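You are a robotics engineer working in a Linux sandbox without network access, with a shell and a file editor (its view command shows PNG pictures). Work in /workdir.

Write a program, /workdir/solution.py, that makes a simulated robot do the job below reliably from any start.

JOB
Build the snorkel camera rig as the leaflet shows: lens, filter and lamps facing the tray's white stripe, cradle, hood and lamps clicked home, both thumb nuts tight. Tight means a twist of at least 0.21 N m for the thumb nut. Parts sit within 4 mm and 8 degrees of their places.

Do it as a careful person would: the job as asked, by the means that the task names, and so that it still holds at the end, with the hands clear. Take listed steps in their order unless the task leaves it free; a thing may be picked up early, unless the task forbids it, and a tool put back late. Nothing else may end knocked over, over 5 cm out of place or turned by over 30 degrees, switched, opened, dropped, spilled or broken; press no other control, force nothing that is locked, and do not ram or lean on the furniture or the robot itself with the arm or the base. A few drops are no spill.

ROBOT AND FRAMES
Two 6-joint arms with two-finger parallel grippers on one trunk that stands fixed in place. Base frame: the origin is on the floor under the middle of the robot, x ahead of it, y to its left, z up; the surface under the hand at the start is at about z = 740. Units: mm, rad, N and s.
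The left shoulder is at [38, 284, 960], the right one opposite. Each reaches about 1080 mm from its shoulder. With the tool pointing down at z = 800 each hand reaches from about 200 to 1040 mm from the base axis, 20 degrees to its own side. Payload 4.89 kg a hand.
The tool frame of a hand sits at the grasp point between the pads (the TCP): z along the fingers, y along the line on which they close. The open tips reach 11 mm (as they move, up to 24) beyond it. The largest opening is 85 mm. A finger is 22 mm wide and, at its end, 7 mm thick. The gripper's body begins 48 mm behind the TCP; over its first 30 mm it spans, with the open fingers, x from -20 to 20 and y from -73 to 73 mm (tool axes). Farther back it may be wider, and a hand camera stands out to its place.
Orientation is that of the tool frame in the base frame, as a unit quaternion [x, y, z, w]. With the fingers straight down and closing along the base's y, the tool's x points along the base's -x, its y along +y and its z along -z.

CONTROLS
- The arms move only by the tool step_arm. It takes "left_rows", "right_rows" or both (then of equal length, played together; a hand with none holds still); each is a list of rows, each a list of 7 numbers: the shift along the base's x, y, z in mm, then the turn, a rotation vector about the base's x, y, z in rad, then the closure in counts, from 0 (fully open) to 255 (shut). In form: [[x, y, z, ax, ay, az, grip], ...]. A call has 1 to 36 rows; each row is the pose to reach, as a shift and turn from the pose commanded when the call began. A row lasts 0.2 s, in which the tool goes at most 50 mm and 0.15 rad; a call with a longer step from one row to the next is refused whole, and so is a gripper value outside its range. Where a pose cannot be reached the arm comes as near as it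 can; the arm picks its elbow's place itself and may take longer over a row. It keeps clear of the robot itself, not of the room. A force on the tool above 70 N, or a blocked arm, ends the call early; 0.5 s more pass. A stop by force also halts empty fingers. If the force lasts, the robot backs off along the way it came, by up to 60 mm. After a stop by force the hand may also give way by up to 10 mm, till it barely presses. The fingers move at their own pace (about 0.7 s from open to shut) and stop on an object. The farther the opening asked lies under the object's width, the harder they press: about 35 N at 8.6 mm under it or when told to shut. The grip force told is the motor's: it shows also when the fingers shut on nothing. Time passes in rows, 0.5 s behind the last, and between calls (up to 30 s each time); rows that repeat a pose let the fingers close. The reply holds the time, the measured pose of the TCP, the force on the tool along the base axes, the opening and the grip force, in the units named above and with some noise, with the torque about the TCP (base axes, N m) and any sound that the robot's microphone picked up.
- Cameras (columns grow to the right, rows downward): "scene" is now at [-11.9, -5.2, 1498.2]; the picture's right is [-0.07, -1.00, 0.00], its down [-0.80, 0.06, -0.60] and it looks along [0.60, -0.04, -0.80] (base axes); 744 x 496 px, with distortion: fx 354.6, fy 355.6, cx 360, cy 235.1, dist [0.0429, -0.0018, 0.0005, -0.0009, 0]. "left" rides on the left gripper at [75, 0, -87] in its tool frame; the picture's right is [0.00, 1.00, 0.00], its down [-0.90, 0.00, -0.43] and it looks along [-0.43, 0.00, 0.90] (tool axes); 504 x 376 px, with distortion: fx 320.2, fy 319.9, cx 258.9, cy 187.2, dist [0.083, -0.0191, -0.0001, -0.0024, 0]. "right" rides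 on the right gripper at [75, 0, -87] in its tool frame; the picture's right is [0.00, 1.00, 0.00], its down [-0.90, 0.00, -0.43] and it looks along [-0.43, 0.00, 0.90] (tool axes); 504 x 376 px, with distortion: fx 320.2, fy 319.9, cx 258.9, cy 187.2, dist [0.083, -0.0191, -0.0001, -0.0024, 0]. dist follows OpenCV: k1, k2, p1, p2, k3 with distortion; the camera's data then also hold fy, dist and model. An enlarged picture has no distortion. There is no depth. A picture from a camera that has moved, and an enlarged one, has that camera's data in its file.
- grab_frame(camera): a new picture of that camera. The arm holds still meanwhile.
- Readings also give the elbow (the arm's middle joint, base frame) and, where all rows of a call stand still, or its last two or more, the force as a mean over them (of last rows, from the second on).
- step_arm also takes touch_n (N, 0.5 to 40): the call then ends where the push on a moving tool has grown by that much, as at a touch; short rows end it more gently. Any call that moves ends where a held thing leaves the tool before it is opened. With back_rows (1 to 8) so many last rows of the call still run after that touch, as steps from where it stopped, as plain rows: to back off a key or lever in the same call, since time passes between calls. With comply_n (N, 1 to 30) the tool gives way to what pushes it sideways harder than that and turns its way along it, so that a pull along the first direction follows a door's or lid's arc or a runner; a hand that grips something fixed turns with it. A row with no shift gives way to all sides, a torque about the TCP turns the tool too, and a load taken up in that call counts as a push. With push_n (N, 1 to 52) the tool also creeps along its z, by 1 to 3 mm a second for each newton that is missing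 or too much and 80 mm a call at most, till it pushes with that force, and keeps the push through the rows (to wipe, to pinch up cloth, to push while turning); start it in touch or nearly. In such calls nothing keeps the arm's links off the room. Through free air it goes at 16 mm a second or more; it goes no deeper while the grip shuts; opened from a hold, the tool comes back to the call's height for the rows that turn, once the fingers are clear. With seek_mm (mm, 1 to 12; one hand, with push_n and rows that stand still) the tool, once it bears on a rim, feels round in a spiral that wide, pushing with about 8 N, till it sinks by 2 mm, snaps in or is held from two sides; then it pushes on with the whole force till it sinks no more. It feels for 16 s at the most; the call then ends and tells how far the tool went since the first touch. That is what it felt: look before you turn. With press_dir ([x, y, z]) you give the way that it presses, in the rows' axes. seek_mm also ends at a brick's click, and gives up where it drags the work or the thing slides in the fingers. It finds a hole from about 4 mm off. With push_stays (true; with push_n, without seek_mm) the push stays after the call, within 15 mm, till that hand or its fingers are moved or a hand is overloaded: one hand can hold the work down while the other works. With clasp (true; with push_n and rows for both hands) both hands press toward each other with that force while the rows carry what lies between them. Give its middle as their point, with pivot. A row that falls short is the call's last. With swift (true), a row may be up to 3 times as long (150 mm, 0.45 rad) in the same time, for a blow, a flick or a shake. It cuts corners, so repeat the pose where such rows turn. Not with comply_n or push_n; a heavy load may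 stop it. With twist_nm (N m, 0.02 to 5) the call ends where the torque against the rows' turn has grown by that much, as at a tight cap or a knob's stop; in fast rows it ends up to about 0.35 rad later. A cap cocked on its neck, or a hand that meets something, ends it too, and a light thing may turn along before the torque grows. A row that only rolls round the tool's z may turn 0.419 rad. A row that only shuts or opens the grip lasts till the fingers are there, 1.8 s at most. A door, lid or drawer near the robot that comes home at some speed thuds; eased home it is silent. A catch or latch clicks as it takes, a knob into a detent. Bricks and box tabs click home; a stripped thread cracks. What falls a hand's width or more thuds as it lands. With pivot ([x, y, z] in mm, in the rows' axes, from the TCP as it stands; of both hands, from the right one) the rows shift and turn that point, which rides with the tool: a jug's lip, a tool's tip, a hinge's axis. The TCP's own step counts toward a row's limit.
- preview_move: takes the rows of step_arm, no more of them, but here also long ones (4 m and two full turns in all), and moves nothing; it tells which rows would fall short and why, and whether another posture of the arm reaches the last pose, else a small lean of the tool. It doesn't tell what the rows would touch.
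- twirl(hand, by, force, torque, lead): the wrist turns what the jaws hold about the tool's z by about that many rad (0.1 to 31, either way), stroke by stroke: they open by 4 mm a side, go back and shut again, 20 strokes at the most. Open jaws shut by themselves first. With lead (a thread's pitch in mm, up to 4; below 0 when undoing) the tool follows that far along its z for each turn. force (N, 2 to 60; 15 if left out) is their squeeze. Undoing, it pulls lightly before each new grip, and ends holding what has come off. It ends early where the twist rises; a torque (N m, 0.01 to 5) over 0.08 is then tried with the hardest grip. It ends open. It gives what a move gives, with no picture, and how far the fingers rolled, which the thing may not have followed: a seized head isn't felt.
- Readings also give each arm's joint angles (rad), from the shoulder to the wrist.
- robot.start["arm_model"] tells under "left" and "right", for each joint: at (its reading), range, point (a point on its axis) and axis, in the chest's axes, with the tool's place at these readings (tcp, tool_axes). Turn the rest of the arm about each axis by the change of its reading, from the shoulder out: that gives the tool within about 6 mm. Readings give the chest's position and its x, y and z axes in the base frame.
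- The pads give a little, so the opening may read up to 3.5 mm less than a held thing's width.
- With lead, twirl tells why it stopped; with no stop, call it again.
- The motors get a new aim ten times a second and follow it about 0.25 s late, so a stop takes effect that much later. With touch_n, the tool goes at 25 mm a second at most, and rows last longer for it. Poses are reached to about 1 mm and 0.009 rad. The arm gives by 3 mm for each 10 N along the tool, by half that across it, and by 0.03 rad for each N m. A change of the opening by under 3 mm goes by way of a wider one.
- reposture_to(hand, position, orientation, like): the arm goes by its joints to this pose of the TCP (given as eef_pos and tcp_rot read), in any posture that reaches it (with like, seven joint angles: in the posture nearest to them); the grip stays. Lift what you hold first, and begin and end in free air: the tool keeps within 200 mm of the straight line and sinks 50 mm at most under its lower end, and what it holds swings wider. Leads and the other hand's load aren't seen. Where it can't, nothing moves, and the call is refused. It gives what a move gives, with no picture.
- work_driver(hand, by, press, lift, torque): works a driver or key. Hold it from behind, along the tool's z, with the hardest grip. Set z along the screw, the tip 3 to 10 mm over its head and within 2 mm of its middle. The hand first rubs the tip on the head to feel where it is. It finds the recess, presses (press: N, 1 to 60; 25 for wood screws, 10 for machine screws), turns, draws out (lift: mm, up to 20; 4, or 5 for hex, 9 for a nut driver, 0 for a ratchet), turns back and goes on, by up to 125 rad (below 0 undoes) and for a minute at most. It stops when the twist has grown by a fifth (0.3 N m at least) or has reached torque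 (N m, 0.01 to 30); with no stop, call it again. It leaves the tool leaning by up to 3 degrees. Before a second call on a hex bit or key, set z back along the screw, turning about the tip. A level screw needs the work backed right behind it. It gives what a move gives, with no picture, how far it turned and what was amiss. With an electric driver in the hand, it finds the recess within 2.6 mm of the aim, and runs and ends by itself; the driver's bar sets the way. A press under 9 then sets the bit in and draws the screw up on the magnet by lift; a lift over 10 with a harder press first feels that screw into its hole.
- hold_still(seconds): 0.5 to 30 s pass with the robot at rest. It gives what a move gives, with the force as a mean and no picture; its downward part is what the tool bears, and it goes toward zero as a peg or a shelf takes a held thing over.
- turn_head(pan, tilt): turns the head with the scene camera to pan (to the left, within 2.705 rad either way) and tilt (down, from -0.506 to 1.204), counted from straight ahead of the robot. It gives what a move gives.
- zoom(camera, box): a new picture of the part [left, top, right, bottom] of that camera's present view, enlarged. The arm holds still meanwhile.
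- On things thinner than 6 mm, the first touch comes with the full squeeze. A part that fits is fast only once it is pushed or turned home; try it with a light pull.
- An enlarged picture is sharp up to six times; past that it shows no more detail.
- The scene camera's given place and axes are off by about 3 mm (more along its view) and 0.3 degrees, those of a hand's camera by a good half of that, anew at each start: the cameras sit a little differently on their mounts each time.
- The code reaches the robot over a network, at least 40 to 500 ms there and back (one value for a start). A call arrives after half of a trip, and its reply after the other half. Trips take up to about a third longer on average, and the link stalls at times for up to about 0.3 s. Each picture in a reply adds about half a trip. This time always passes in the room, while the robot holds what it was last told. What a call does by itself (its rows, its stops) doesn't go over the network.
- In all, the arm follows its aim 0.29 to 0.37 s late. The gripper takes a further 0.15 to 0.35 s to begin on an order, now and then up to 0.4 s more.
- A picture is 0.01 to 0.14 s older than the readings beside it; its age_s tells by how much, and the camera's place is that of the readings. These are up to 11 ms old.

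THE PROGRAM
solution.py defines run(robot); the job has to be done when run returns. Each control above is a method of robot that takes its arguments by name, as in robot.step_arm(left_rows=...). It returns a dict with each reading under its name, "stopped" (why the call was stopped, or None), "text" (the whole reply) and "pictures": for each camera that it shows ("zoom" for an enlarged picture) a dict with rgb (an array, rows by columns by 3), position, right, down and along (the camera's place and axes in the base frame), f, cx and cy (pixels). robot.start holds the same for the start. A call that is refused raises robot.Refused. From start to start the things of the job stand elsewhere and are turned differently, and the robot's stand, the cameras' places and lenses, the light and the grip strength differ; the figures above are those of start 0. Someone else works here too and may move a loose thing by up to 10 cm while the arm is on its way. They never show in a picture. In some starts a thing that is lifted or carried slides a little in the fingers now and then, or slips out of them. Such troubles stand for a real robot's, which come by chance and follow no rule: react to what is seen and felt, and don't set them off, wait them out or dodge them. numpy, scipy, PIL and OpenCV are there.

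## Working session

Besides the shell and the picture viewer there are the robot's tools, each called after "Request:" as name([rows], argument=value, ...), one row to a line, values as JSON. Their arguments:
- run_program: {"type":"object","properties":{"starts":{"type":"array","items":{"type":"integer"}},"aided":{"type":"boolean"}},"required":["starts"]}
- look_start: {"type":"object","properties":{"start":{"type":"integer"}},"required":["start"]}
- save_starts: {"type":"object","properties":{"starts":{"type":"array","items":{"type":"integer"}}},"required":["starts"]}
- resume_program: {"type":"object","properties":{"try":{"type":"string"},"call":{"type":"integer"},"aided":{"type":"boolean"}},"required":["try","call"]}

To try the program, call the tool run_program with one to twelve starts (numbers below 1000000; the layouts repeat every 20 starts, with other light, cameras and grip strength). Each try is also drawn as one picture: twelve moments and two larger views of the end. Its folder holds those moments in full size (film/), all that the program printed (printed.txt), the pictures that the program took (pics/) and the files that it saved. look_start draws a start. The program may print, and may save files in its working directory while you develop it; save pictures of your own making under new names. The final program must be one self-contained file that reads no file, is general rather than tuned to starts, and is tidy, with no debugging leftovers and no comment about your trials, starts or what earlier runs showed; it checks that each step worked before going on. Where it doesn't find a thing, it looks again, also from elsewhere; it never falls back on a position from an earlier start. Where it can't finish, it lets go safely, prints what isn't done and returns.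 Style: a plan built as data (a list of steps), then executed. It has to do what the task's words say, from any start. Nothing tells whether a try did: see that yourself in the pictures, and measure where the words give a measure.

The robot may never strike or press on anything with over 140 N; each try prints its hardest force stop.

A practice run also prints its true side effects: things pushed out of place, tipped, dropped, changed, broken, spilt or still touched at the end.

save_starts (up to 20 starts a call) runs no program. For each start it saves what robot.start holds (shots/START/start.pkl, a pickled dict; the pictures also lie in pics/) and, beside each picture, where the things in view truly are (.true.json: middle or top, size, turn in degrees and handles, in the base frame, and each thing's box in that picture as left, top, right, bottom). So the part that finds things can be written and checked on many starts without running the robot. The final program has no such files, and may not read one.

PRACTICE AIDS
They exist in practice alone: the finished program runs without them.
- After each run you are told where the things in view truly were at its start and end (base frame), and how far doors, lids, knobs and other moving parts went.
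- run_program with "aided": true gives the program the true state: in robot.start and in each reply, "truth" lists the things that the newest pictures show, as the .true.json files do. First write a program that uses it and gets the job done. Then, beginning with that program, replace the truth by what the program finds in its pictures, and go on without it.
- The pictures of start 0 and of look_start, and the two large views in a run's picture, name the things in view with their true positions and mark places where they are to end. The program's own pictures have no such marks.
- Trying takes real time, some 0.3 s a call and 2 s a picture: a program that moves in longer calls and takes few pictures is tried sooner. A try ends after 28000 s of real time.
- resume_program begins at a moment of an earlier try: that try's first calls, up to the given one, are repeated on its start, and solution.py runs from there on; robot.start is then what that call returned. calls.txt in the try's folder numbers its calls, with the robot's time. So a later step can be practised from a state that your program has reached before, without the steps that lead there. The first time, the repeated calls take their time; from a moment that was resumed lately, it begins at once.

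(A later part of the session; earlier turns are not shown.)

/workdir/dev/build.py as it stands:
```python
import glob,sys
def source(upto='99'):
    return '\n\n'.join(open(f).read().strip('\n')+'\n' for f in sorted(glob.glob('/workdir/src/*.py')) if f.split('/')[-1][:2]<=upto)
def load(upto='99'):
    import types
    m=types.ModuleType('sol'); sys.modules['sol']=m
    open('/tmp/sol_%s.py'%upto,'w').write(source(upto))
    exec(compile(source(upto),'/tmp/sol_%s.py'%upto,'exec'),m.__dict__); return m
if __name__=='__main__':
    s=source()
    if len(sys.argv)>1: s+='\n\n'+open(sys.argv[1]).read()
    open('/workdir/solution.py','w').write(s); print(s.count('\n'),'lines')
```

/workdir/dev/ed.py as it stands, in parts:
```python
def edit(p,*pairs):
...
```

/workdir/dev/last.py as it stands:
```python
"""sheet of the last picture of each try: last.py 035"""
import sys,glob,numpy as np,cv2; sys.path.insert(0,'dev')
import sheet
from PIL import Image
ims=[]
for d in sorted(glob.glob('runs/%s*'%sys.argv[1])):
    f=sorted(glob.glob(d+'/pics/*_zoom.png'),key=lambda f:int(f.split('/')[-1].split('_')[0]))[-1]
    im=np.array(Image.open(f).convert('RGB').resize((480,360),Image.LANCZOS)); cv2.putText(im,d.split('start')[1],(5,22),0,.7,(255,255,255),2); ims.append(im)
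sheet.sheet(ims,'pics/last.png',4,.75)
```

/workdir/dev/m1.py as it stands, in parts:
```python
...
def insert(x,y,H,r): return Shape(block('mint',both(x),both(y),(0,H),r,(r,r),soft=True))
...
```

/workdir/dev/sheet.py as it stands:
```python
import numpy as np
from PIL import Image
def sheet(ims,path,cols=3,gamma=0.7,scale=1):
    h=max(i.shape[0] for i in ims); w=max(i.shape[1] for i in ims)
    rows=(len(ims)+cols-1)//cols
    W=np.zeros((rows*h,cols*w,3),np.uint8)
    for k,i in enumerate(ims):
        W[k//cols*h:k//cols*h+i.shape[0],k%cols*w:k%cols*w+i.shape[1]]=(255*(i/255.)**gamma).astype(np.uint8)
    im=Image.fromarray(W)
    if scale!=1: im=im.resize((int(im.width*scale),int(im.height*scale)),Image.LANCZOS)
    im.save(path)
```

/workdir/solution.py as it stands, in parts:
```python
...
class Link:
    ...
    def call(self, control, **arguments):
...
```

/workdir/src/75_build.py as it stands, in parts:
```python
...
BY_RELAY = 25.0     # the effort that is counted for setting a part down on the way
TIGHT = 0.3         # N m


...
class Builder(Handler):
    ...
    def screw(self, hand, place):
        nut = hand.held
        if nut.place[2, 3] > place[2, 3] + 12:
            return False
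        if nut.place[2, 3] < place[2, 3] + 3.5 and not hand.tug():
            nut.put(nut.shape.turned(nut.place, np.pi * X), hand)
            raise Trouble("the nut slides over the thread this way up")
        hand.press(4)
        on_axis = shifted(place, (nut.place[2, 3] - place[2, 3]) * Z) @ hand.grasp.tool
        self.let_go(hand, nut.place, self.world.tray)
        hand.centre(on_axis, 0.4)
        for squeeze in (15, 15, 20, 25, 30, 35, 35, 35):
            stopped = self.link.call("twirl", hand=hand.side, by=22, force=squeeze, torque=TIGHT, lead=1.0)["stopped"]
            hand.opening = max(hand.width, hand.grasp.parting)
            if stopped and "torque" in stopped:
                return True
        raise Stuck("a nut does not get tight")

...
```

```bash
cd /workdir && export OMP_NUM_THREADS=1 OPENBLAS_NUM_THREADS=1 && python - <<'E'
import sys; sys.path.insert(0,'dev')
from ed import edit
edit('src/75_build.py',('''        for squeeze in (15, 15, 20, 25, 30, 35, 35, 35):
            stopped = self.link.call("twirl", hand=hand.side, by=22, force=squeeze, torque=TIGHT,''','''        for squeeze, torque in TWIRLS:
            stopped = self.link.call("twirl", hand=hand.side, by=22, force=squeeze, torque=torque,'''),
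('''TIGHT = 0.3         # N m
''','''# The squeeze (N) and the torque (N m) of each go at a nut. All are over the 0.21 N m that count as tight.
TWIRLS = ((15, 0.3), (15, 0.3), (20, 0.3), (25, 0.3), (30, 0.28), (35, 0.26), (35, 0.25), (35, 0.25))
'''))
E
grep -n TIGHT src/*.py; python dev/build.py && python -m pyflakes solution.py 2>&1 | head; timeout 500 python dev/fake.py "[0]" q | tail -3; grep -n -i "open(\|pickle\|truth\|start [0-9]\|trial\|debug\|earlier run\|import " solution.py; sed -n 1,40p solution.py
```

```text
2188 lines
python3.13: No module named pyflakes
0  | sim 969 s, 314 calls, cpu 16 s
1:import itertools
2:import re
3:from collections import Counter
4:from contextlib import suppress
5:from dataclasses import dataclass, field, replace
6:from functools import cached_property, lru_cache, partial
8:import cv2
9:import numpy as np
10:from scipy.spatial import ConvexHull, cKDTree
11:from scipy.spatial.transform import Rotation
import itertools
import re
from collections import Counter
from contextlib import suppress
from dataclasses import dataclass, field, replace
from functools import cached_property, lru_cache, partial

import cv2
import numpy as np
from scipy.spatial import ConvexHull, cKDTree
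from scipy.spatial.transform import Rotation


class Trouble(Exception):
    """Something did not go as it should."""


class NoWay(Trouble):
    """A hand has no free way to its goal."""


class Stuck(Exception):
    """The job can't be carried on."""


# ----------------------------------------------------------------------------
# Poses (4 x 4 matrices; mm and rad)
# ----------------------------------------------------------------------------

X, Y, Z = np.eye(3)
CUBE_TURNS = Rotation.create_group("O")


def pose(shift=(0, 0, 0), turn=(0, 0, 0)):
    T = np.eye(4)
    T[:3, :3] = cv2.Rodrigues(np.array(turn, float))[0]
    T[:3, 3] = shift
    return T
```

```bash
cd /workdir && rm -rf dev/src_042 && cp -r src dev/src_042 && cp solution.py dev/solution_042.py && md5sum solution.py; df -h /workdir | tail -1
```

```text
4ad3ee1885a2f841591f84d6f349de42  solution.py
/dev/vda        252G   12G   70G  15% /
```

Request:
run_program(starts=[212,213,214,215,216,217,218,219,220,221,222,223])

```text
start 212: the program ran to its end; ended at 1240 s after 463 calls; force stops 0; side effects: none; picture: runs/042_start212/film.png
truly, at the start (base frame, mm): camera tray middle [505.0, -2.0, 822.0], turned 6.0 degrees; snorkel camera middle [695.0, -66.0, 761.0], turned 87.0 degrees; anti-fog insert middle [673.0, 132.0, 766.0], turned -90.0 degrees; dive filter middle [634.0, 132.0, 775.0], turned -90.0 degrees; bridge bar middle [753.0, 2.0, 745.0], turned 92.0 degrees; trim weight middle [464.0, -402.0, 746.0], turned -12.0 degrees; hand grip middle [476.0, -171.0, 776.0], turned 22.0 degrees; foam float middle [595.0, -185.0, 754.0], turned 4.0 degrees; trim weight middle [688.0, -148.0, 746.0], turned 23.0 degrees; hand grip middle [699.0, -567.0, 776.0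], turned 122.0 degrees; foam float middle [730.0, -234.0, 754.0], turned 160.0 degrees; housing cradle middle [455.0, 141.0, 752.0], turned 67.0 degrees; housing hood middle [646.0, 325.0, 771.0], turned 118.0 degrees; thumb nut middle [387.0, -458.0, 747.0], turned 139.0 degrees; dive lamp middle [617.0, -400.0, 761.0], turned -174.0 degrees; thumb nut middle [696.0, -423.0, 747.0], turned 101.0 degrees
truly, at the end (base frame, mm): camera tray middle [504.0, -2.0, 822.0], turned 6.0 degrees; snorkel camera middle [498.0, -2.0, 785.0], turned 6.0 degrees; anti-fog insert middle [537.0, 2.0, 784.0], turned 6.0 degrees; dive filter middle [500.0, -28.0, 799.0], turned 6.0 degrees; bridge bar middle [505.0, -1.0, 843.0], turned 6.0 degrees; trim weight middle [622.0, 11.0, 760.0], turned -34.0 degrees; hand grip middle [387.0, -13.0, 802.0], turned -46.0 degrees; foam float middle [387.0, -13.0, 862.0], turned -6.0 degrees; trim weight middle [387.0, -13.0, 760.0], turned 148.0 degrees; hand grip middle [622.0, 10.0, 802.0], turned -176.0 degrees; foam float middle [622.0, 10.0, 862.0], turned -163.0 degrees; housing cradle middle [504.0, -2.0, 766.0], turned 6.0 degrees; housing hood middle [505.0, -5.0, 795.0], turned 6.0 degrees; thumb nut middle [387.0, -13.0, 883.0], turned 178.0 degrees; dive lamp middle [387.0, -15.0, 917.0], turned 5.0 degrees; thumb nut middle [622.0, 10.0, 883.0], turned 109.0 degrees
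done: cradle
done: camera
done: insert
done: hood
done: filter
done: weight
done: grip
done: bar
float: the float has moved
done: float
done: nut
done: lamp

start 213: the program ran to its end; ended at 1446 s after 515 calls; force stops 0; side effects: none; picture: runs/042_start213/film.png
truly, at the start (base frame, mm): camera tray middle [669.0, 10.0, 822.0], turned -90.0 degrees; snorkel camera middle [449.0, 235.0, 761.0], turned 152.0 degrees; anti-fog insert middle [818.0, 282.0, 766.0], turned -101.0 degrees; dive filter middle [781.0, 289.0, 775.0], turned -101.0 degrees; bridge bar middle [819.0, 41.0, 745.0], turned 92.0 degrees; trim weight middle [440.0, -154.0, 746.0], turned 19.0 degrees; hand grip middle [649.0, -202.0, 776.0], turned 154.0 degrees; foam float middle [731.0, -204.0, 754.0], turned 142.0 degrees; trim weight middle [826.0, -237.0, 746.0], turned -35.0 degrees; hand grip middle [702.0, -393.0, 776.0], turned -141.0 degrees; foam float middle [529.0, -30.0, 754.0], turned -177.0 degrees; housing cradle middle [809.0, 407.0, 752.0], turned 170.0 degrees; housing hood middle [606.0, 242.0, 771.0], turned -151.0 degrees; thumb nut middle [816.0, -151.0, 747.0], turned 46.0 degrees; dive lamp middle [965.0, -327.0, 761.0], turned 68.0 degrees; thumb nut middle [529.0, -247.0, 747.0], turned 67.0 degrees
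truly, at the end (base frame, mm): camera tray middle [667.0, 11.0, 822.0], turned -90.0 degrees; snorkel camera middle [668.0, 18.0, 785.0], turned -90.0 degrees; anti-fog insert middle [668.0, -21.0, 784.0], turned -90.0 degrees; dive filter middle [641.0, 16.0, 799.0], turned -89.0 degrees; bridge bar middle [667.0, 10.0, 843.0], turned 90.0 degrees; trim weight middle [666.0, 129.0, 760.0], turned 77.0 degrees; hand grip middle [668.0, -107.0, 802.0], turned 170.0 degrees; foam float middle [667.0, -108.0, 862.0], turned -126.0 degrees; trim weight middle [668.0, -108.0, 760.0], turned -50.0 degrees; hand grip middle [667.0, 129.0, 802.0], turned -92.0 degrees; foam float middle [667.0, 128.0, 862.0], turned 123.0 degrees; housing cradle middle [667.0, 11.0, 766.0], turned -90.0 degrees; housing hood middle [663.0, 11.0, 795.0], turned -90.0 degrees; thumb nut middle [667.0, -107.0, 883.0], turned 31.0 degrees; dive lamp middle [665.0, -107.0, 917.0], turned -90.0 degrees; thumb nut middle [667.0, 129.0, 883.0], turned 79.0 degrees
cradle: the cradle is no longer in the left hand
done: cradle
done: camera
done: insert
done: hood
done: filter
done: weight
done: grip
done: bar
done: float
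done: nut
done: lamp

start 214: the program ran to its end; ended at 1276 s after 505 calls; force stops 0; side effects: none; picture: runs/042_start214/film.png
truly, at the start (base frame, mm): camera tray middle [619.0, 60.0, 822.0], turned -90.0 degrees; snorkel camera middle [671.0, 280.0, 761.0], turned -87.0 degrees; anti-fog insert middle [698.0, 405.0, 766.0], turned -114.0 degrees; dive filter middle [663.0, 421.0, 775.0], turned -114.0 degrees; bridge bar middle [718.0, 69.0, 745.0], turned -98.0 degrees; trim weight middle [826.0, -198.0, 746.0], turned -48.0 degrees; hand grip middle [641.0, -435.0, 776.0], turned 151.0 degrees; foam float middle [457.0, -107.0, 754.0], turned 78.0 degrees; trim weight middle [356.0, -131.0, 746.0], turned 179.0 degrees; hand grip middle [711.0, -126.0, 776.0], turned -1.0 degrees; foam float middle [697.0, -284.0, 754.0], turned 91.0 degrees; housing cradle middle [497.0, 263.0, 752.0], turned 3.0 degrees; housing hood middle [358.0, 298.0, 771.0], turned 115.0 degrees; thumb nut middle [702.0, -199.0, 747.0], turned -52.0 degrees; dive lamp middle [777.0, -331.0, 761.0], turned -87.0 degrees; thumb nut middle [834.0, -293.0, 747.0], turned -100.0 degrees
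truly, at the end (base frame, mm): camera tray middle [618.0, 60.0, 822.0], turned -90.0 degrees; snorkel camera middle [617.0, 67.0, 785.0], turned -90.0 degrees; anti-fog insert middle [619.0, 28.0, 784.0], turned -90.0 degrees; dive filter middle [592.0, 66.0, 799.0], turned -90.0 degrees; bridge bar middle [619.0, 60.0, 843.0], turned -90.0 degrees; trim weight middle [619.0, -58.0, 760.0], turned -32.0 degrees; hand grip middle [617.0, 178.0, 802.0], turned -145.0 degrees; foam float middle [618.0, 178.0, 862.0], turned 30.0 degrees; trim weight middle [617.0, 178.0, 760.0], turned -108.0 degrees; hand grip middle [619.0, -58.0, 802.0], turned -30.0 degrees; foam float middle [619.0, -58.0, 862.0], turned 174.0 degrees; housing cradle middle [618.0, 60.0, 766.0], turned -90.0 degrees; housing hood middle [614.0, 60.0, 795.0], turned -90.0 degrees; thumb nut middle [617.0, 178.0, 883.0], turned -49.0 degrees; dive lamp middle [617.0, -58.0, 917.0], turned -89.0 degrees; thumb nut middle [619.0, -58.0, 883.0], turned -136.0 degrees
cradle: the cradle is no longer in the left hand
done: cradle
done: camera
done: insert
hood: the hood is no longer in the right hand
done: hood
done: filter
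done: weight
done: grip
done: bar
done: float
done: nut
done: lamp

start 215: the program ran to its end; ended at 1236 s after 475 calls; force stops 0; side effects: none; picture: runs/042_start215/film.png
truly, at the start (base frame, mm): camera tray middle [430.0, 2.0, 822.0], turned 159.0 degrees; snorkel camera middle [545.0, 469.0, 761.0], turned -67.0 degrees; anti-fog insert middle [760.0, 420.0, 766.0], turned -52.0 degrees; dive filter middle [730.0, 396.0, 775.0], turned -52.0 degrees; bridge bar middle [669.0, 109.0, 745.0], turned 111.0 degrees; trim weight middle [477.0, -245.0, 746.0], turned 102.0 degrees; hand grip middle [617.0, -87.0, 776.0], turned -74.0 degrees; foam float middle [692.0, -105.0, 754.0], turned 26.0 degrees; trim weight middle [652.0, -288.0, 746.0], turned -25.0 degrees; hand grip middle [692.0, -186.0, 776.0], turned 133.0 degrees; foam float middle [648.0, -430.0, 754.0], turned -97.0 degrees; housing cradle middle [426.0, 267.0, 752.0], turned -62.0 degrees; housing hood middle [424.0, 498.0, 771.0], turned 173.0 degrees; thumb nut middle [513.0, -343.0, 747.0], turned -67.0 degrees; dive lamp middle [777.0, -206.0, 761.0], turned -25.0 degrees; thumb nut middle [798.0, -315.0, 747.0], turned -120.0 degrees
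truly, at the end (base frame, mm): camera tray middle [429.0, 2.0, 822.0], turned 159.0 degrees; snorkel camera middle [436.0, -1.0, 785.0], turned 160.0 degrees; anti-fog insert middle [400.0, 13.0, 784.0], turned 159.0 degrees; dive filter middle [445.0, 24.0, 799.0], turned 160.0 degrees; bridge bar middle [430.0, 2.0, 843.0], turned 159.0 degrees; trim weight middle [319.0, 44.0, 760.0], turned 67.0 degrees; hand grip middle [319.0, 43.0, 802.0], turned -7.0 degrees; foam float middle [318.0, 43.0, 862.0], turned -10.0 degrees; trim weight middle [540.0, -40.0, 760.0], turned 46.0 degrees; hand grip middle [540.0, -40.0, 802.0], turned 140.0 degrees; foam float middle [540.0, -40.0, 862.0], turned -90.0 degrees; housing cradle middle [429.0, 2.0, 766.0], turned 159.0 degrees; housing hood middle [431.0, 5.0, 795.0], turned 160.0 degrees; thumb nut middle [319.0, 43.0, 883.0], turned -60.0 degrees; dive lamp middle [320.0, 45.0, 917.0], turned 159.0 degrees; thumb nut middle [540.0, -40.0, 883.0], turned -118.0 degrees
done: cradle
done: camera
done: insert
done: hood
done: filter
done: weight
done: grip
done: bar
float: the float has moved
done: float
done: nut
done: lamp

start 216: the program ran to its end; ended at 1365 s after 573 calls; force stops 0; side effects: none; picture: runs/042_start216/film.png
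truly, at the start (base frame, mm): camera tray middle [669.0, -90.0, 822.0], turned -90.0 degrees; snorkel camera middle [757.0, 154.0, 761.0], turned 169.0 degrees; anti-fog insert middle [782.0, 231.0, 766.0], turned -91.0 degrees; dive filter middle [744.0, 232.0, 775.0], turned -91.0 degrees; bridge bar middle [743.0, -79.0, 745.0], turned -91.0 degrees; trim weight middle [564.0, -67.0, 746.0], turned 142.0 degrees; hand grip middle [778.0, -378.0, 776.0], turned -58.0 degrees; foam float middle [437.0, -356.0, 754.0], turned 117.0 degrees; trim weight middle [818.0, -475.0, 746.0], turned 32.0 degrees; hand grip middle [704.0, -324.0, 776.0], turned 132.0 degrees; foam float middle [660.0, -436.0, 754.0], turned 73.0 degrees; housing cradle middle [616.0, 159.0, 752.0], turned -65.0 degrees; housing hood middle [506.0, 273.0, 771.0], turned 5.0 degrees; thumb nut middle [515.0, -376.0, 747.0], turned -61.0 degrees; dive lamp middle [717.0, -562.0, 761.0], turned 144.0 degrees; thumb nut middle [540.0, -269.0, 747.0], turned 47.0 degrees
truly, at the end (base frame, mm): camera tray middle [668.0, -90.0, 822.0], turned -90.0 degrees; snorkel camera middle [668.0, -83.0, 785.0], turned -90.0 degrees; anti-fog insert middle [668.0, -122.0, 784.0], turned -91.0 degrees; dive filter middle [641.0, -84.0, 799.0], turned -90.0 degrees; bridge bar middle [668.0, -90.0, 843.0], turned -90.0 degrees; trim weight middle [669.0, 29.0, 760.0], turned 79.0 degrees; hand grip middle [667.0, -207.0, 802.0], turned -49.0 degrees; foam float middle [668.0, 28.0, 862.0], turned -156.0 degrees; trim weight middle [667.0, -208.0, 760.0], turned 33.0 degrees; hand grip middle [668.0, 28.0, 802.0], turned 165.0 degrees; foam float middle [666.0, -208.0, 862.0], turned 175.0 degrees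; housing cradle middle [668.0, -90.0, 766.0], turned -91.0 degrees; housing hood middle [664.0, -90.0, 795.0], turned -91.0 degrees; thumb nut middle [668.0, 28.0, 883.0], turned -38.0 degrees; dive lamp middle [666.0, 28.0, 917.0], turned -90.0 degrees; thumb nut middle [667.0, -208.0, 883.0], turned 26.0 degrees
done: cradle
camera: the camera is no longer in the left hand
done: camera
done: insert
done: hood
done: filter
done: weight
done: grip
bar: the bar does not go onto its seat
bar: the bar is no longer in the left hand
done: bar
float: the float has moved
done: float
done: nut
done: lamp

start 217: the program ran to its end; ended at 1216 s after 488 calls; force stops 0; side effects: none; picture: runs/042_start217/film.png
truly, at the start (base frame, mm): camera tray middle [625.0, 79.0, 822.0], turned 82.0 degrees; snorkel camera middle [758.0, 139.0, 761.0], turned -98.0 degrees; anti-fog insert middle [829.0, 427.0, 766.0], turned -61.0 degrees; dive filter middle [795.0, 408.0, 775.0], turned -61.0 degrees; bridge bar middle [877.0, 96.0, 745.0], turned -78.0 degrees; trim weight middle [602.0, -387.0, 746.0], turned 144.0 degrees; hand grip middle [773.0, -18.0, 776.0], turned -45.0 degrees; foam float middle [783.0, -317.0, 754.0], turned 89.0 degrees; trim weight middle [608.0, -267.0, 746.0], turned 100.0 degrees; hand grip middle [909.0, -219.0, 776.0], turned -14.0 degrees; foam float middle [834.0, -126.0, 754.0], turned 120.0 degrees; housing cradle middle [506.0, 324.0, 752.0], turned -98.0 degrees; housing hood middle [686.0, 296.0, 771.0], turned 106.0 degrees; thumb nut middle [757.0, -182.0, 747.0], turned -25.0 degrees; dive lamp middle [703.0, -331.0, 761.0], turned -132.0 degrees; thumb nut middle [771.0, -469.0, 747.0], turned 92.0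 degrees
truly, at the end (base frame, mm): camera tray middle [624.0, 79.0, 822.0], turned 82.0 degrees; snorkel camera middle [622.0, 72.0, 785.0], turned 82.0 degrees; anti-fog insert middle [628.0, 111.0, 784.0], turned 82.0 degrees; dive filter middle [649.0, 69.0, 799.0], turned 82.0 degrees; bridge bar middle [624.0, 79.0, 843.0], turned -98.0 degrees; trim weight middle [608.0, -37.0, 760.0], turned -146.0 degrees; hand grip middle [608.0, -37.0, 802.0], turned -38.0 degrees; foam float middle [608.0, -38.0, 862.0], turned 171.0 degrees; trim weight middle [640.0, 197.0, 760.0], turned 138.0 degrees; hand grip middle [640.0, 196.0, 802.0], turned 25.0 degrees; foam float middle [640.0, 196.0, 862.0], turned -172.0 degrees; housing cradle middle [624.0, 79.0, 766.0], turned 82.0 degrees; housing hood middle [628.0, 79.0, 795.0], turned 82.0 degrees; thumb nut middle [608.0, -38.0, 883.0], turned -42.0 degrees; dive lamp middle [610.0, -38.0, 917.0], turned 82.0 degrees; thumb nut middle [640.0, 196.0, 883.0], turned 119.0 degrees
done: cradle
done: camera
done: insert
hood: the hood has moved
done: hood
done: filter
done: weight
done: grip
done: bar
done: float
done: nut
done: lamp

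start 218: the program ran to its end; ended at 1274 s after 496 calls; force stops 0; side effects: none; picture: runs/042_start218/film.png
truly, at the start (base frame, mm): camera tray middle [487.0, 15.0, 822.0], turned 145.0 degrees; snorkel camera middle [746.0, 248.0, 761.0], turned 97.0 degrees; anti-fog insert middle [608.0, 292.0, 766.0], turned -78.0 degrees; dive filter middle [571.0, 284.0, 775.0], turned -78.0 degrees; bridge bar middle [682.0, 69.0, 745.0], turned 94.0 degrees; trim weight middle [687.0, -387.0, 746.0], turned -122.0 degrees; hand grip middle [808.0, -335.0, 776.0], turned -137.0 degrees; foam float middle [634.0, -194.0, 754.0], turned 148.0 degrees; trim weight middle [463.0, -386.0, 746.0], turned -70.0 degrees; hand grip middle [697.0, -309.0, 776.0], turned 113.0 degrees; foam float middle [472.0, -261.0, 754.0], turned -38.0 degrees; housing cradle middle [853.0, 266.0, 752.0], turned -76.0 degrees; housing hood middle [592.0, 422.0, 771.0], turned 88.0 degrees; thumb nut middle [628.0, -275.0, 747.0], turned 92.0 degrees; dive lamp middle [622.0, -511.0, 761.0], turned 108.0 degrees; thumb nut middle [530.0, -156.0, 747.0], turned 24.0 degrees
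truly, at the end (base frame, mm): camera tray middle [486.0, 14.0, 822.0], turned 145.0 degrees; snorkel camera middle [492.0, 10.0, 785.0], turned 145.0 degrees; anti-fog insert middle [461.0, 33.0, 784.0], turned 145.0 degrees; dive filter middle [507.0, 31.0, 799.0], turned 144.0 degrees; bridge bar middle [487.0, 15.0, 843.0], turned 145.0 degrees; trim weight middle [583.0, -54.0, 760.0], turned -112.0 degrees; hand grip middle [390.0, 82.0, 802.0], turned -37.0 degrees; foam float middle [583.0, -54.0, 862.0], turned 95.0 degrees; trim weight middle [390.0, 82.0, 760.0], turned -122.0 degrees; hand grip middle [583.0, -53.0, 802.0], turned 142.0 degrees; foam float middle [390.0, 83.0, 862.0], turned -31.0 degrees; housing cradle middle [486.0, 14.0, 766.0], turned 145.0 degrees; housing hood middle [489.0, 17.0, 795.0], turned 145.0 degrees; thumb nut middle [390.0, 82.0, 883.0], turned 105.0 degrees; dive lamp middle [391.0, 84.0, 917.0], turned 144.0 degrees; thumb nut middle [583.0, -53.0, 883.0], turned -2.0 degrees
cradle: the cradle is no longer in the left hand
done: cradle
done: camera
done: insert
done: hood
done: filter
done: weight
done: grip
done: bar
float: the float is no longer in the right hand
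done: float
done: nut
done: lamp

start 219: the program ran to its end; ended at 1148 s after 437 calls; force stops 0; side effects: none; picture: runs/042_start219/film.png
truly, at the start (base frame, mm): camera tray middle [669.0, 60.0, 822.0], turned -90.0 degrees; snorkel camera middle [820.0, 422.0, 761.0], turned -89.0 degrees; anti-fog insert middle [738.0, 329.0, 766.0], turned -119.0 degrees; dive filter middle [705.0, 348.0, 775.0], turned -119.0 degrees; bridge bar middle [811.0, 78.0, 745.0], turned -72.0 degrees; trim weight middle [470.0, -151.0, 746.0], turned 77.0 degrees; hand grip middle [482.0, 44.0, 776.0], turned -121.0 degrees; foam float middle [556.0, 64.0, 754.0], turned 116.0 degrees; trim weight middle [760.0, -416.0, 746.0], turned 38.0 degrees; hand grip middle [493.0, -276.0, 776.0], turned -107.0 degrees; foam float middle [836.0, -302.0, 754.0], turned 61.0 degrees; housing cradle middle [546.0, 183.0, 752.0], turned -58.0 degrees; housing hood middle [544.0, 420.0, 771.0], turned -48.0 degrees; thumb nut middle [732.0, -305.0, 747.0], turned -137.0 degrees; dive lamp middle [766.0, -139.0, 761.0], turned -165.0 degrees; thumb nut middle [541.0, -214.0, 747.0], turned -130.0 degrees
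truly, at the end (base frame, mm): camera tray middle [668.0, 60.0, 822.0], turned -90.0 degrees; snorkel camera middle [668.0, 67.0, 785.0], turned -90.0 degrees; anti-fog insert middle [668.0, 28.0, 784.0], turned -90.0 degrees; dive filter middle [642.0, 67.0, 799.0], turned -90.0 degrees; bridge bar middle [669.0, 61.0, 843.0], turned -90.0 degrees; trim weight middle [668.0, 179.0, 760.0], turned 152.0 degrees; hand grip middle [669.0, -57.0, 802.0], turned -165.0 degrees; foam float middle [668.0, 178.0, 862.0], turned 41.0 degrees; trim weight middle [669.0, -58.0, 760.0], turned 83.0 degrees; hand grip middle [669.0, 178.0, 802.0], turned -63.0 degrees; foam float middle [669.0, -59.0, 862.0], turned 151.0 degrees; housing cradle middle [668.0, 60.0, 766.0], turned -90.0 degrees; housing hood middle [665.0, 60.0, 795.0], turned -90.0 degrees; thumb nut middle [669.0, -58.0, 883.0], turned -148.0 degrees; dive lamp middle [667.0, -58.0, 917.0], turned -90.0 degrees; thumb nut middle [668.0, 178.0, 883.0], turned -123.0 degrees
done: cradle
done: camera
done: insert
done: hood
done: filter
done: weight
done: grip
done: bar
done: float
done: nut
done: lamp

start 220: the program ran to its end; ended at 1100 s after 434 calls; force stops 0; side effects: none; picture: runs/042_start220/film.png
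truly, at the start (base frame, mm): camera tray middle [569.0, 10.0, 822.0], turned -90.0 degrees; snorkel camera middle [882.0, 264.0, 761.0], turned -18.0 degrees; anti-fog insert middle [663.0, 387.0, 766.0], turned -107.0 degrees; dive filter middle [626.0, 398.0, 775.0], turned -107.0 degrees; bridge bar middle [691.0, -88.0, 745.0], turned -88.0 degrees; trim weight middle [416.0, -406.0, 746.0], turned -162.0 degrees; hand grip middle [772.0, -409.0, 776.0], turned 144.0 degrees; foam float middle [484.0, -263.0, 754.0], turned -165.0 degrees; trim weight middle [359.0, -12.0, 746.0], turned 68.0 degrees; hand grip middle [546.0, -232.0, 776.0], turned -2.0 degrees; foam float middle [696.0, -317.0, 754.0], turned 93.0 degrees; housing cradle middle [621.0, 223.0, 752.0], turned -148.0 degrees; housing hood middle [435.0, 108.0, 771.0], turned -44.0 degrees; thumb nut middle [461.0, -190.0, 747.0], turned -73.0 degrees; dive lamp middle [751.0, -238.0, 761.0], turned 163.0 degrees; thumb nut middle [612.0, -257.0, 747.0], turned 23.0 degrees
truly, at the end (base frame, mm): camera tray middle [569.0, 10.0, 822.0], turned -90.0 degrees; snorkel camera middle [570.0, 16.0, 785.0], turned -90.0 degrees; anti-fog insert middle [570.0, -24.0, 784.0], turned -90.0 degrees; dive filter middle [543.0, 17.0, 799.0], turned -91.0 degrees; bridge bar middle [570.0, 9.0, 843.0], turned -90.0 degrees; trim weight middle [569.0, 128.0, 760.0], turned -100.0 degrees; hand grip middle [569.0, 128.0, 802.0], turned -160.0 degrees; foam float middle [569.0, 128.0, 862.0], turned 150.0 degrees; trim weight middle [570.0, -108.0, 760.0], turned -36.0 degrees; hand grip middle [569.0, -109.0, 802.0], turned -31.0 degrees; foam float middle [570.0, -108.0, 862.0], turned 169.0 degrees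; housing cradle middle [569.0, 10.0, 766.0], turned -90.0 degrees; housing hood middle [565.0, 10.0, 795.0], turned -90.0 degrees; thumb nut middle [569.0, 128.0, 883.0], turned -73.0 degrees; dive lamp middle [567.0, 128.0, 917.0], turned -90.0 degrees; thumb nut middle [569.0, -108.0, 883.0], turned 13.0 degrees
done: cradle
done: camera
done: insert
done: hood
done: filter
done: weight
done: grip
done: bar
done: float
done: nut
done: lamp

start 221: the program ran to its end; ended at 1330 s after 486 calls; force stops 0; side effects: none; picture: runs/042_start221/film.png
truly, at the start (base frame, mm): camera tray middle [698.0, 128.0, 822.0], turned 80.0 degrees; snorkel camera middle [839.0, 426.0, 761.0], turned -147.0 degrees; anti-fog insert middle [739.0, 445.0, 766.0], turned -101.0 degrees; dive filter middle [701.0, 452.0, 775.0], turned -101.0 degrees; bridge bar middle [811.0, 53.0, 745.0], turned -94.0 degrees; trim weight middle [575.0, 120.0, 746.0], turned 105.0 degrees; hand grip middle [677.0, -182.0, 776.0], turned -162.0 degrees; foam float middle [478.0, 92.0, 754.0], turned -55.0 degrees; trim weight middle [739.0, -232.0, 746.0], turned -22.0 degrees; hand grip middle [877.0, -233.0, 776.0], turned -36.0 degrees; foam float middle [594.0, -407.0, 754.0], turned 49.0 degrees; housing cradle middle [462.0, 232.0, 752.0], turned -143.0 degrees; housing hood middle [599.0, 461.0, 771.0], turned 87.0 degrees; thumb nut middle [631.0, -237.0, 747.0], turned 177.0 degrees; dive lamp middle [794.0, -359.0, 761.0], turned 113.0 degrees; thumb nut middle [709.0, -99.0, 747.0], turned -121.0 degrees
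truly, at the end (base frame, mm): camera tray middle [698.0, 129.0, 822.0], turned 81.0 degrees; snorkel camera middle [696.0, 122.0, 785.0], turned 81.0 degrees; anti-fog insert middle [704.0, 161.0, 784.0], turned 81.0 degrees; dive filter middle [723.0, 120.0, 799.0], turned 81.0 degrees; bridge bar middle [698.0, 129.0, 843.0], turned 81.0 degrees; trim weight middle [717.0, 246.0, 760.0], turned 170.0 degrees; hand grip middle [717.0, 245.0, 802.0], turned -144.0 degrees; foam float middle [717.0, 245.0, 862.0], turned 55.0 degrees; trim weight middle [680.0, 13.0, 760.0], turned -61.0 degrees; hand grip middle [680.0, 13.0, 802.0], turned 0.0 degrees; foam float middle [679.0, 12.0, 862.0], turned 146.0 degrees; housing cradle middle [698.0, 129.0, 766.0], turned 81.0 degrees; housing hood middle [702.0, 129.0, 795.0], turned 81.0 degrees; thumb nut middle [679.0, 13.0, 883.0], turned 172.0 degrees; dive lamp middle [681.0, 13.0, 917.0], turned 81.0 degrees; thumb nut middle [717.0, 246.0, 883.0], turned -126.0 degrees
done: cradle
done: camera
done: insert
done: hood
done: filter
done: weight
done: grip
done: bar
done: float
done: nut
done: lamp

start 222: the program ran to its end; ended at 1412 s after 586 calls; force stops 0; side effects: none; picture: runs/042_start222/film.png
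truly, at the start (base frame, mm): camera tray middle [590.0, 135.0, 822.0], turned -99.0 degrees; snorkel camera middle [824.0, 305.0, 761.0], turned -80.0 degrees; anti-fog insert middle [787.0, 421.0, 766.0], turned -70.0 degrees; dive filter middle [751.0, 408.0, 775.0], turned -70.0 degrees; bridge bar middle [709.0, 147.0, 745.0], turned 82.0 degrees; trim weight middle [568.0, -153.0, 746.0], turned -103.0 degrees; hand grip middle [476.0, 60.0, 776.0], turned 12.0 degrees; foam float middle [633.0, -297.0, 754.0], turned 142.0 degrees; trim weight middle [506.0, -76.0, 746.0], turned -75.0 degrees; hand grip middle [575.0, -59.0, 776.0], turned -76.0 degrees; foam float middle [734.0, -85.0, 754.0], turned 67.0 degrees; housing cradle middle [591.0, 415.0, 752.0], turned -130.0 degrees; housing hood middle [404.0, 363.0, 771.0], turned 32.0 degrees; thumb nut middle [528.0, -304.0, 747.0], turned 160.0 degrees; dive lamp middle [835.0, -261.0, 761.0], turned 74.0 degrees; thumb nut middle [391.0, -135.0, 747.0], turned 100.0 degrees
truly, at the end (base frame, mm): camera tray middle [590.0, 135.0, 822.0], turned -99.0 degrees; snorkel camera middle [591.0, 141.0, 785.0], turned -99.0 degrees; anti-fog insert middle [584.0, 103.0, 784.0], turned -100.0 degrees; dive filter middle [564.0, 146.0, 799.0], turned -99.0 degrees; bridge bar middle [590.0, 134.0, 843.0], turned 81.0 degrees; trim weight middle [570.0, 19.0, 760.0], turned -127.0 degrees; hand grip middle [571.0, 18.0, 802.0], turned -28.0 degrees; foam float middle [609.0, 251.0, 862.0], turned -70.0 degrees; trim weight middle [609.0, 251.0, 760.0], turned -55.0 degrees; hand grip middle [609.0, 251.0, 802.0], turned -55.0 degrees; foam float middle [571.0, 18.0, 862.0], turned 122.0 degrees; housing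 cradle middle [590.0, 135.0, 766.0], turned -99.0 degrees; housing hood middle [586.0, 135.0, 795.0], turned -100.0 degrees; thumb nut middle [570.0, 18.0, 883.0], turned 172.0 degrees; dive lamp middle [568.0, 19.0, 917.0], turned -99.0 degrees; thumb nut middle [609.0, 251.0, 883.0], turned 112.0 degrees
done: cradle
camera: the camera is no longer in the left hand
done: camera
done: insert
done: hood
done: filter
done: weight
done: grip
bar: the bar is no longer in the left hand
done: bar
float: the float is no longer in the right hand
done: float
done: nut
done: lamp

start 223: the program ran to its end; ended at 1165 s after 434 calls; force stops 0; side effects: none; picture: runs/042_start223/film.png
truly, at the start (base frame, mm): camera tray middle [651.0, -140.0, 822.0], turned 10.0 degrees; snorkel camera middle [705.0, 13.0, 761.0], turned -88.0 degrees; anti-fog insert middle [738.0, 220.0, 766.0], turned -67.0 degrees; dive filter middle [703.0, 205.0, 775.0], turned -67.0 degrees; bridge bar middle [430.0, 24.0, 745.0], turned -96.0 degrees; trim weight middle [653.0, -341.0, 746.0], turned -87.0 degrees; hand grip middle [587.0, -317.0, 776.0], turned -112.0 degrees; foam float middle [811.0, -364.0, 754.0], turned 137.0 degrees; trim weight middle [727.0, -410.0, 746.0], turned 172.0 degrees; hand grip middle [837.0, -440.0, 776.0], turned 103.0 degrees; foam float middle [777.0, 8.0, 754.0], turned 170.0 degrees; housing cradle middle [531.0, -10.0, 752.0], turned -154.0 degrees; housing hood middle [453.0, 347.0, 771.0], turned 169.0 degrees; thumb nut middle [685.0, -261.0, 747.0], turned 34.0 degrees; dive lamp middle [594.0, -414.0, 761.0], turned 97.0 degrees; thumb nut middle [417.0, -341.0, 747.0], turned 5.0 degrees
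truly, at the end (base frame, mm): camera tray middle [649.0, -137.0, 822.0], turned 12.0 degrees; snorkel camera middle [643.0, -138.0, 785.0], turned 11.0 degrees; anti-fog insert middle [680.0, -130.0, 784.0], turned 12.0 degrees; dive filter middle [648.0, -164.0, 799.0], turned 12.0 degrees; bridge bar middle [650.0, -137.0, 843.0], turned -168.0 degrees; trim weight middle [764.0, -112.0, 760.0], turned -138.0 degrees; hand grip middle [533.0, -161.0, 802.0], turned -117.0 degrees; foam float middle [533.0, -161.0, 862.0], turned 150.0 degrees; trim weight middle [533.0, -161.0, 760.0], turned 122.0 degrees; hand grip middle [764.0, -112.0, 802.0], turned 101.0 degrees; foam float middle [764.0, -112.0, 862.0], turned -177.0 degrees; housing cradle middle [649.0, -137.0, 766.0], turned 12.0 degrees; housing hood middle [650.0, -140.0, 795.0], turned 12.0 degrees; thumb nut middle [764.0, -113.0, 883.0], turned 21.0 degrees; dive lamp middle [765.0, -115.0, 917.0], turned 11.0 degrees; thumb nut middle [533.0, -161.0, 883.0], turned 7.0 degrees
done: cradle
done: camera
done: insert
done: hood
done: filter
done: weight
done: grip
done: bar
done: float
done: nut
done: lamp
```

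```bash
cd /workdir && export OMP_NUM_THREADS=1 OPENBLAS_NUM_THREADS=1; python dev/last.py 042; ls runs/042_start216; head -5 runs/042_start216/calls.txt | cut -c1-250; for s in $(seq 212 223); do echo "$s: $(grep twirl runs/042_start$s/calls.txt | cut -c1-200 | sed -E 's/ +/ /g' | awk '{printf "%s ", (/torque asked/?"T":"-")}')  sounds: $(grep -o -i 'snap\|pop\|thud\|crack' runs/042_start$s/calls.txt | tr '\n' ' ')"; done; grep twirl runs/042_start213/calls.txt | cut -c1-250
```

```text
calls.txt
film
film.png
pics
printed.txt
solution.py
1 3.2 s step_arm
2 5.5 s step_arm
3 6.7 s turn_head
4 6.7 s zoom
5 6.8 s zoom
212: - - - - - -   sounds: 
213: - - - - - -   sounds: 
214: - - - - - -   sounds: 
215: - - - - - -   sounds: 
216: - - - - - -   sounds: 
217: - - - - - -   sounds: 
218: - - - - - -   sounds: 
219: - - - - - -   sounds: 
220: - - - - - -   sounds: 
221: - - - - - -   sounds: 
222: - - - - - -   sounds: 
223: - - - - - -   sounds: 
412 977.6 s twirl
413 1042.5 s twirl
414 1080.2 s twirl
440 1195.8 s twirl
441 1259.6 s twirl
442 1297.2 s twirl
```

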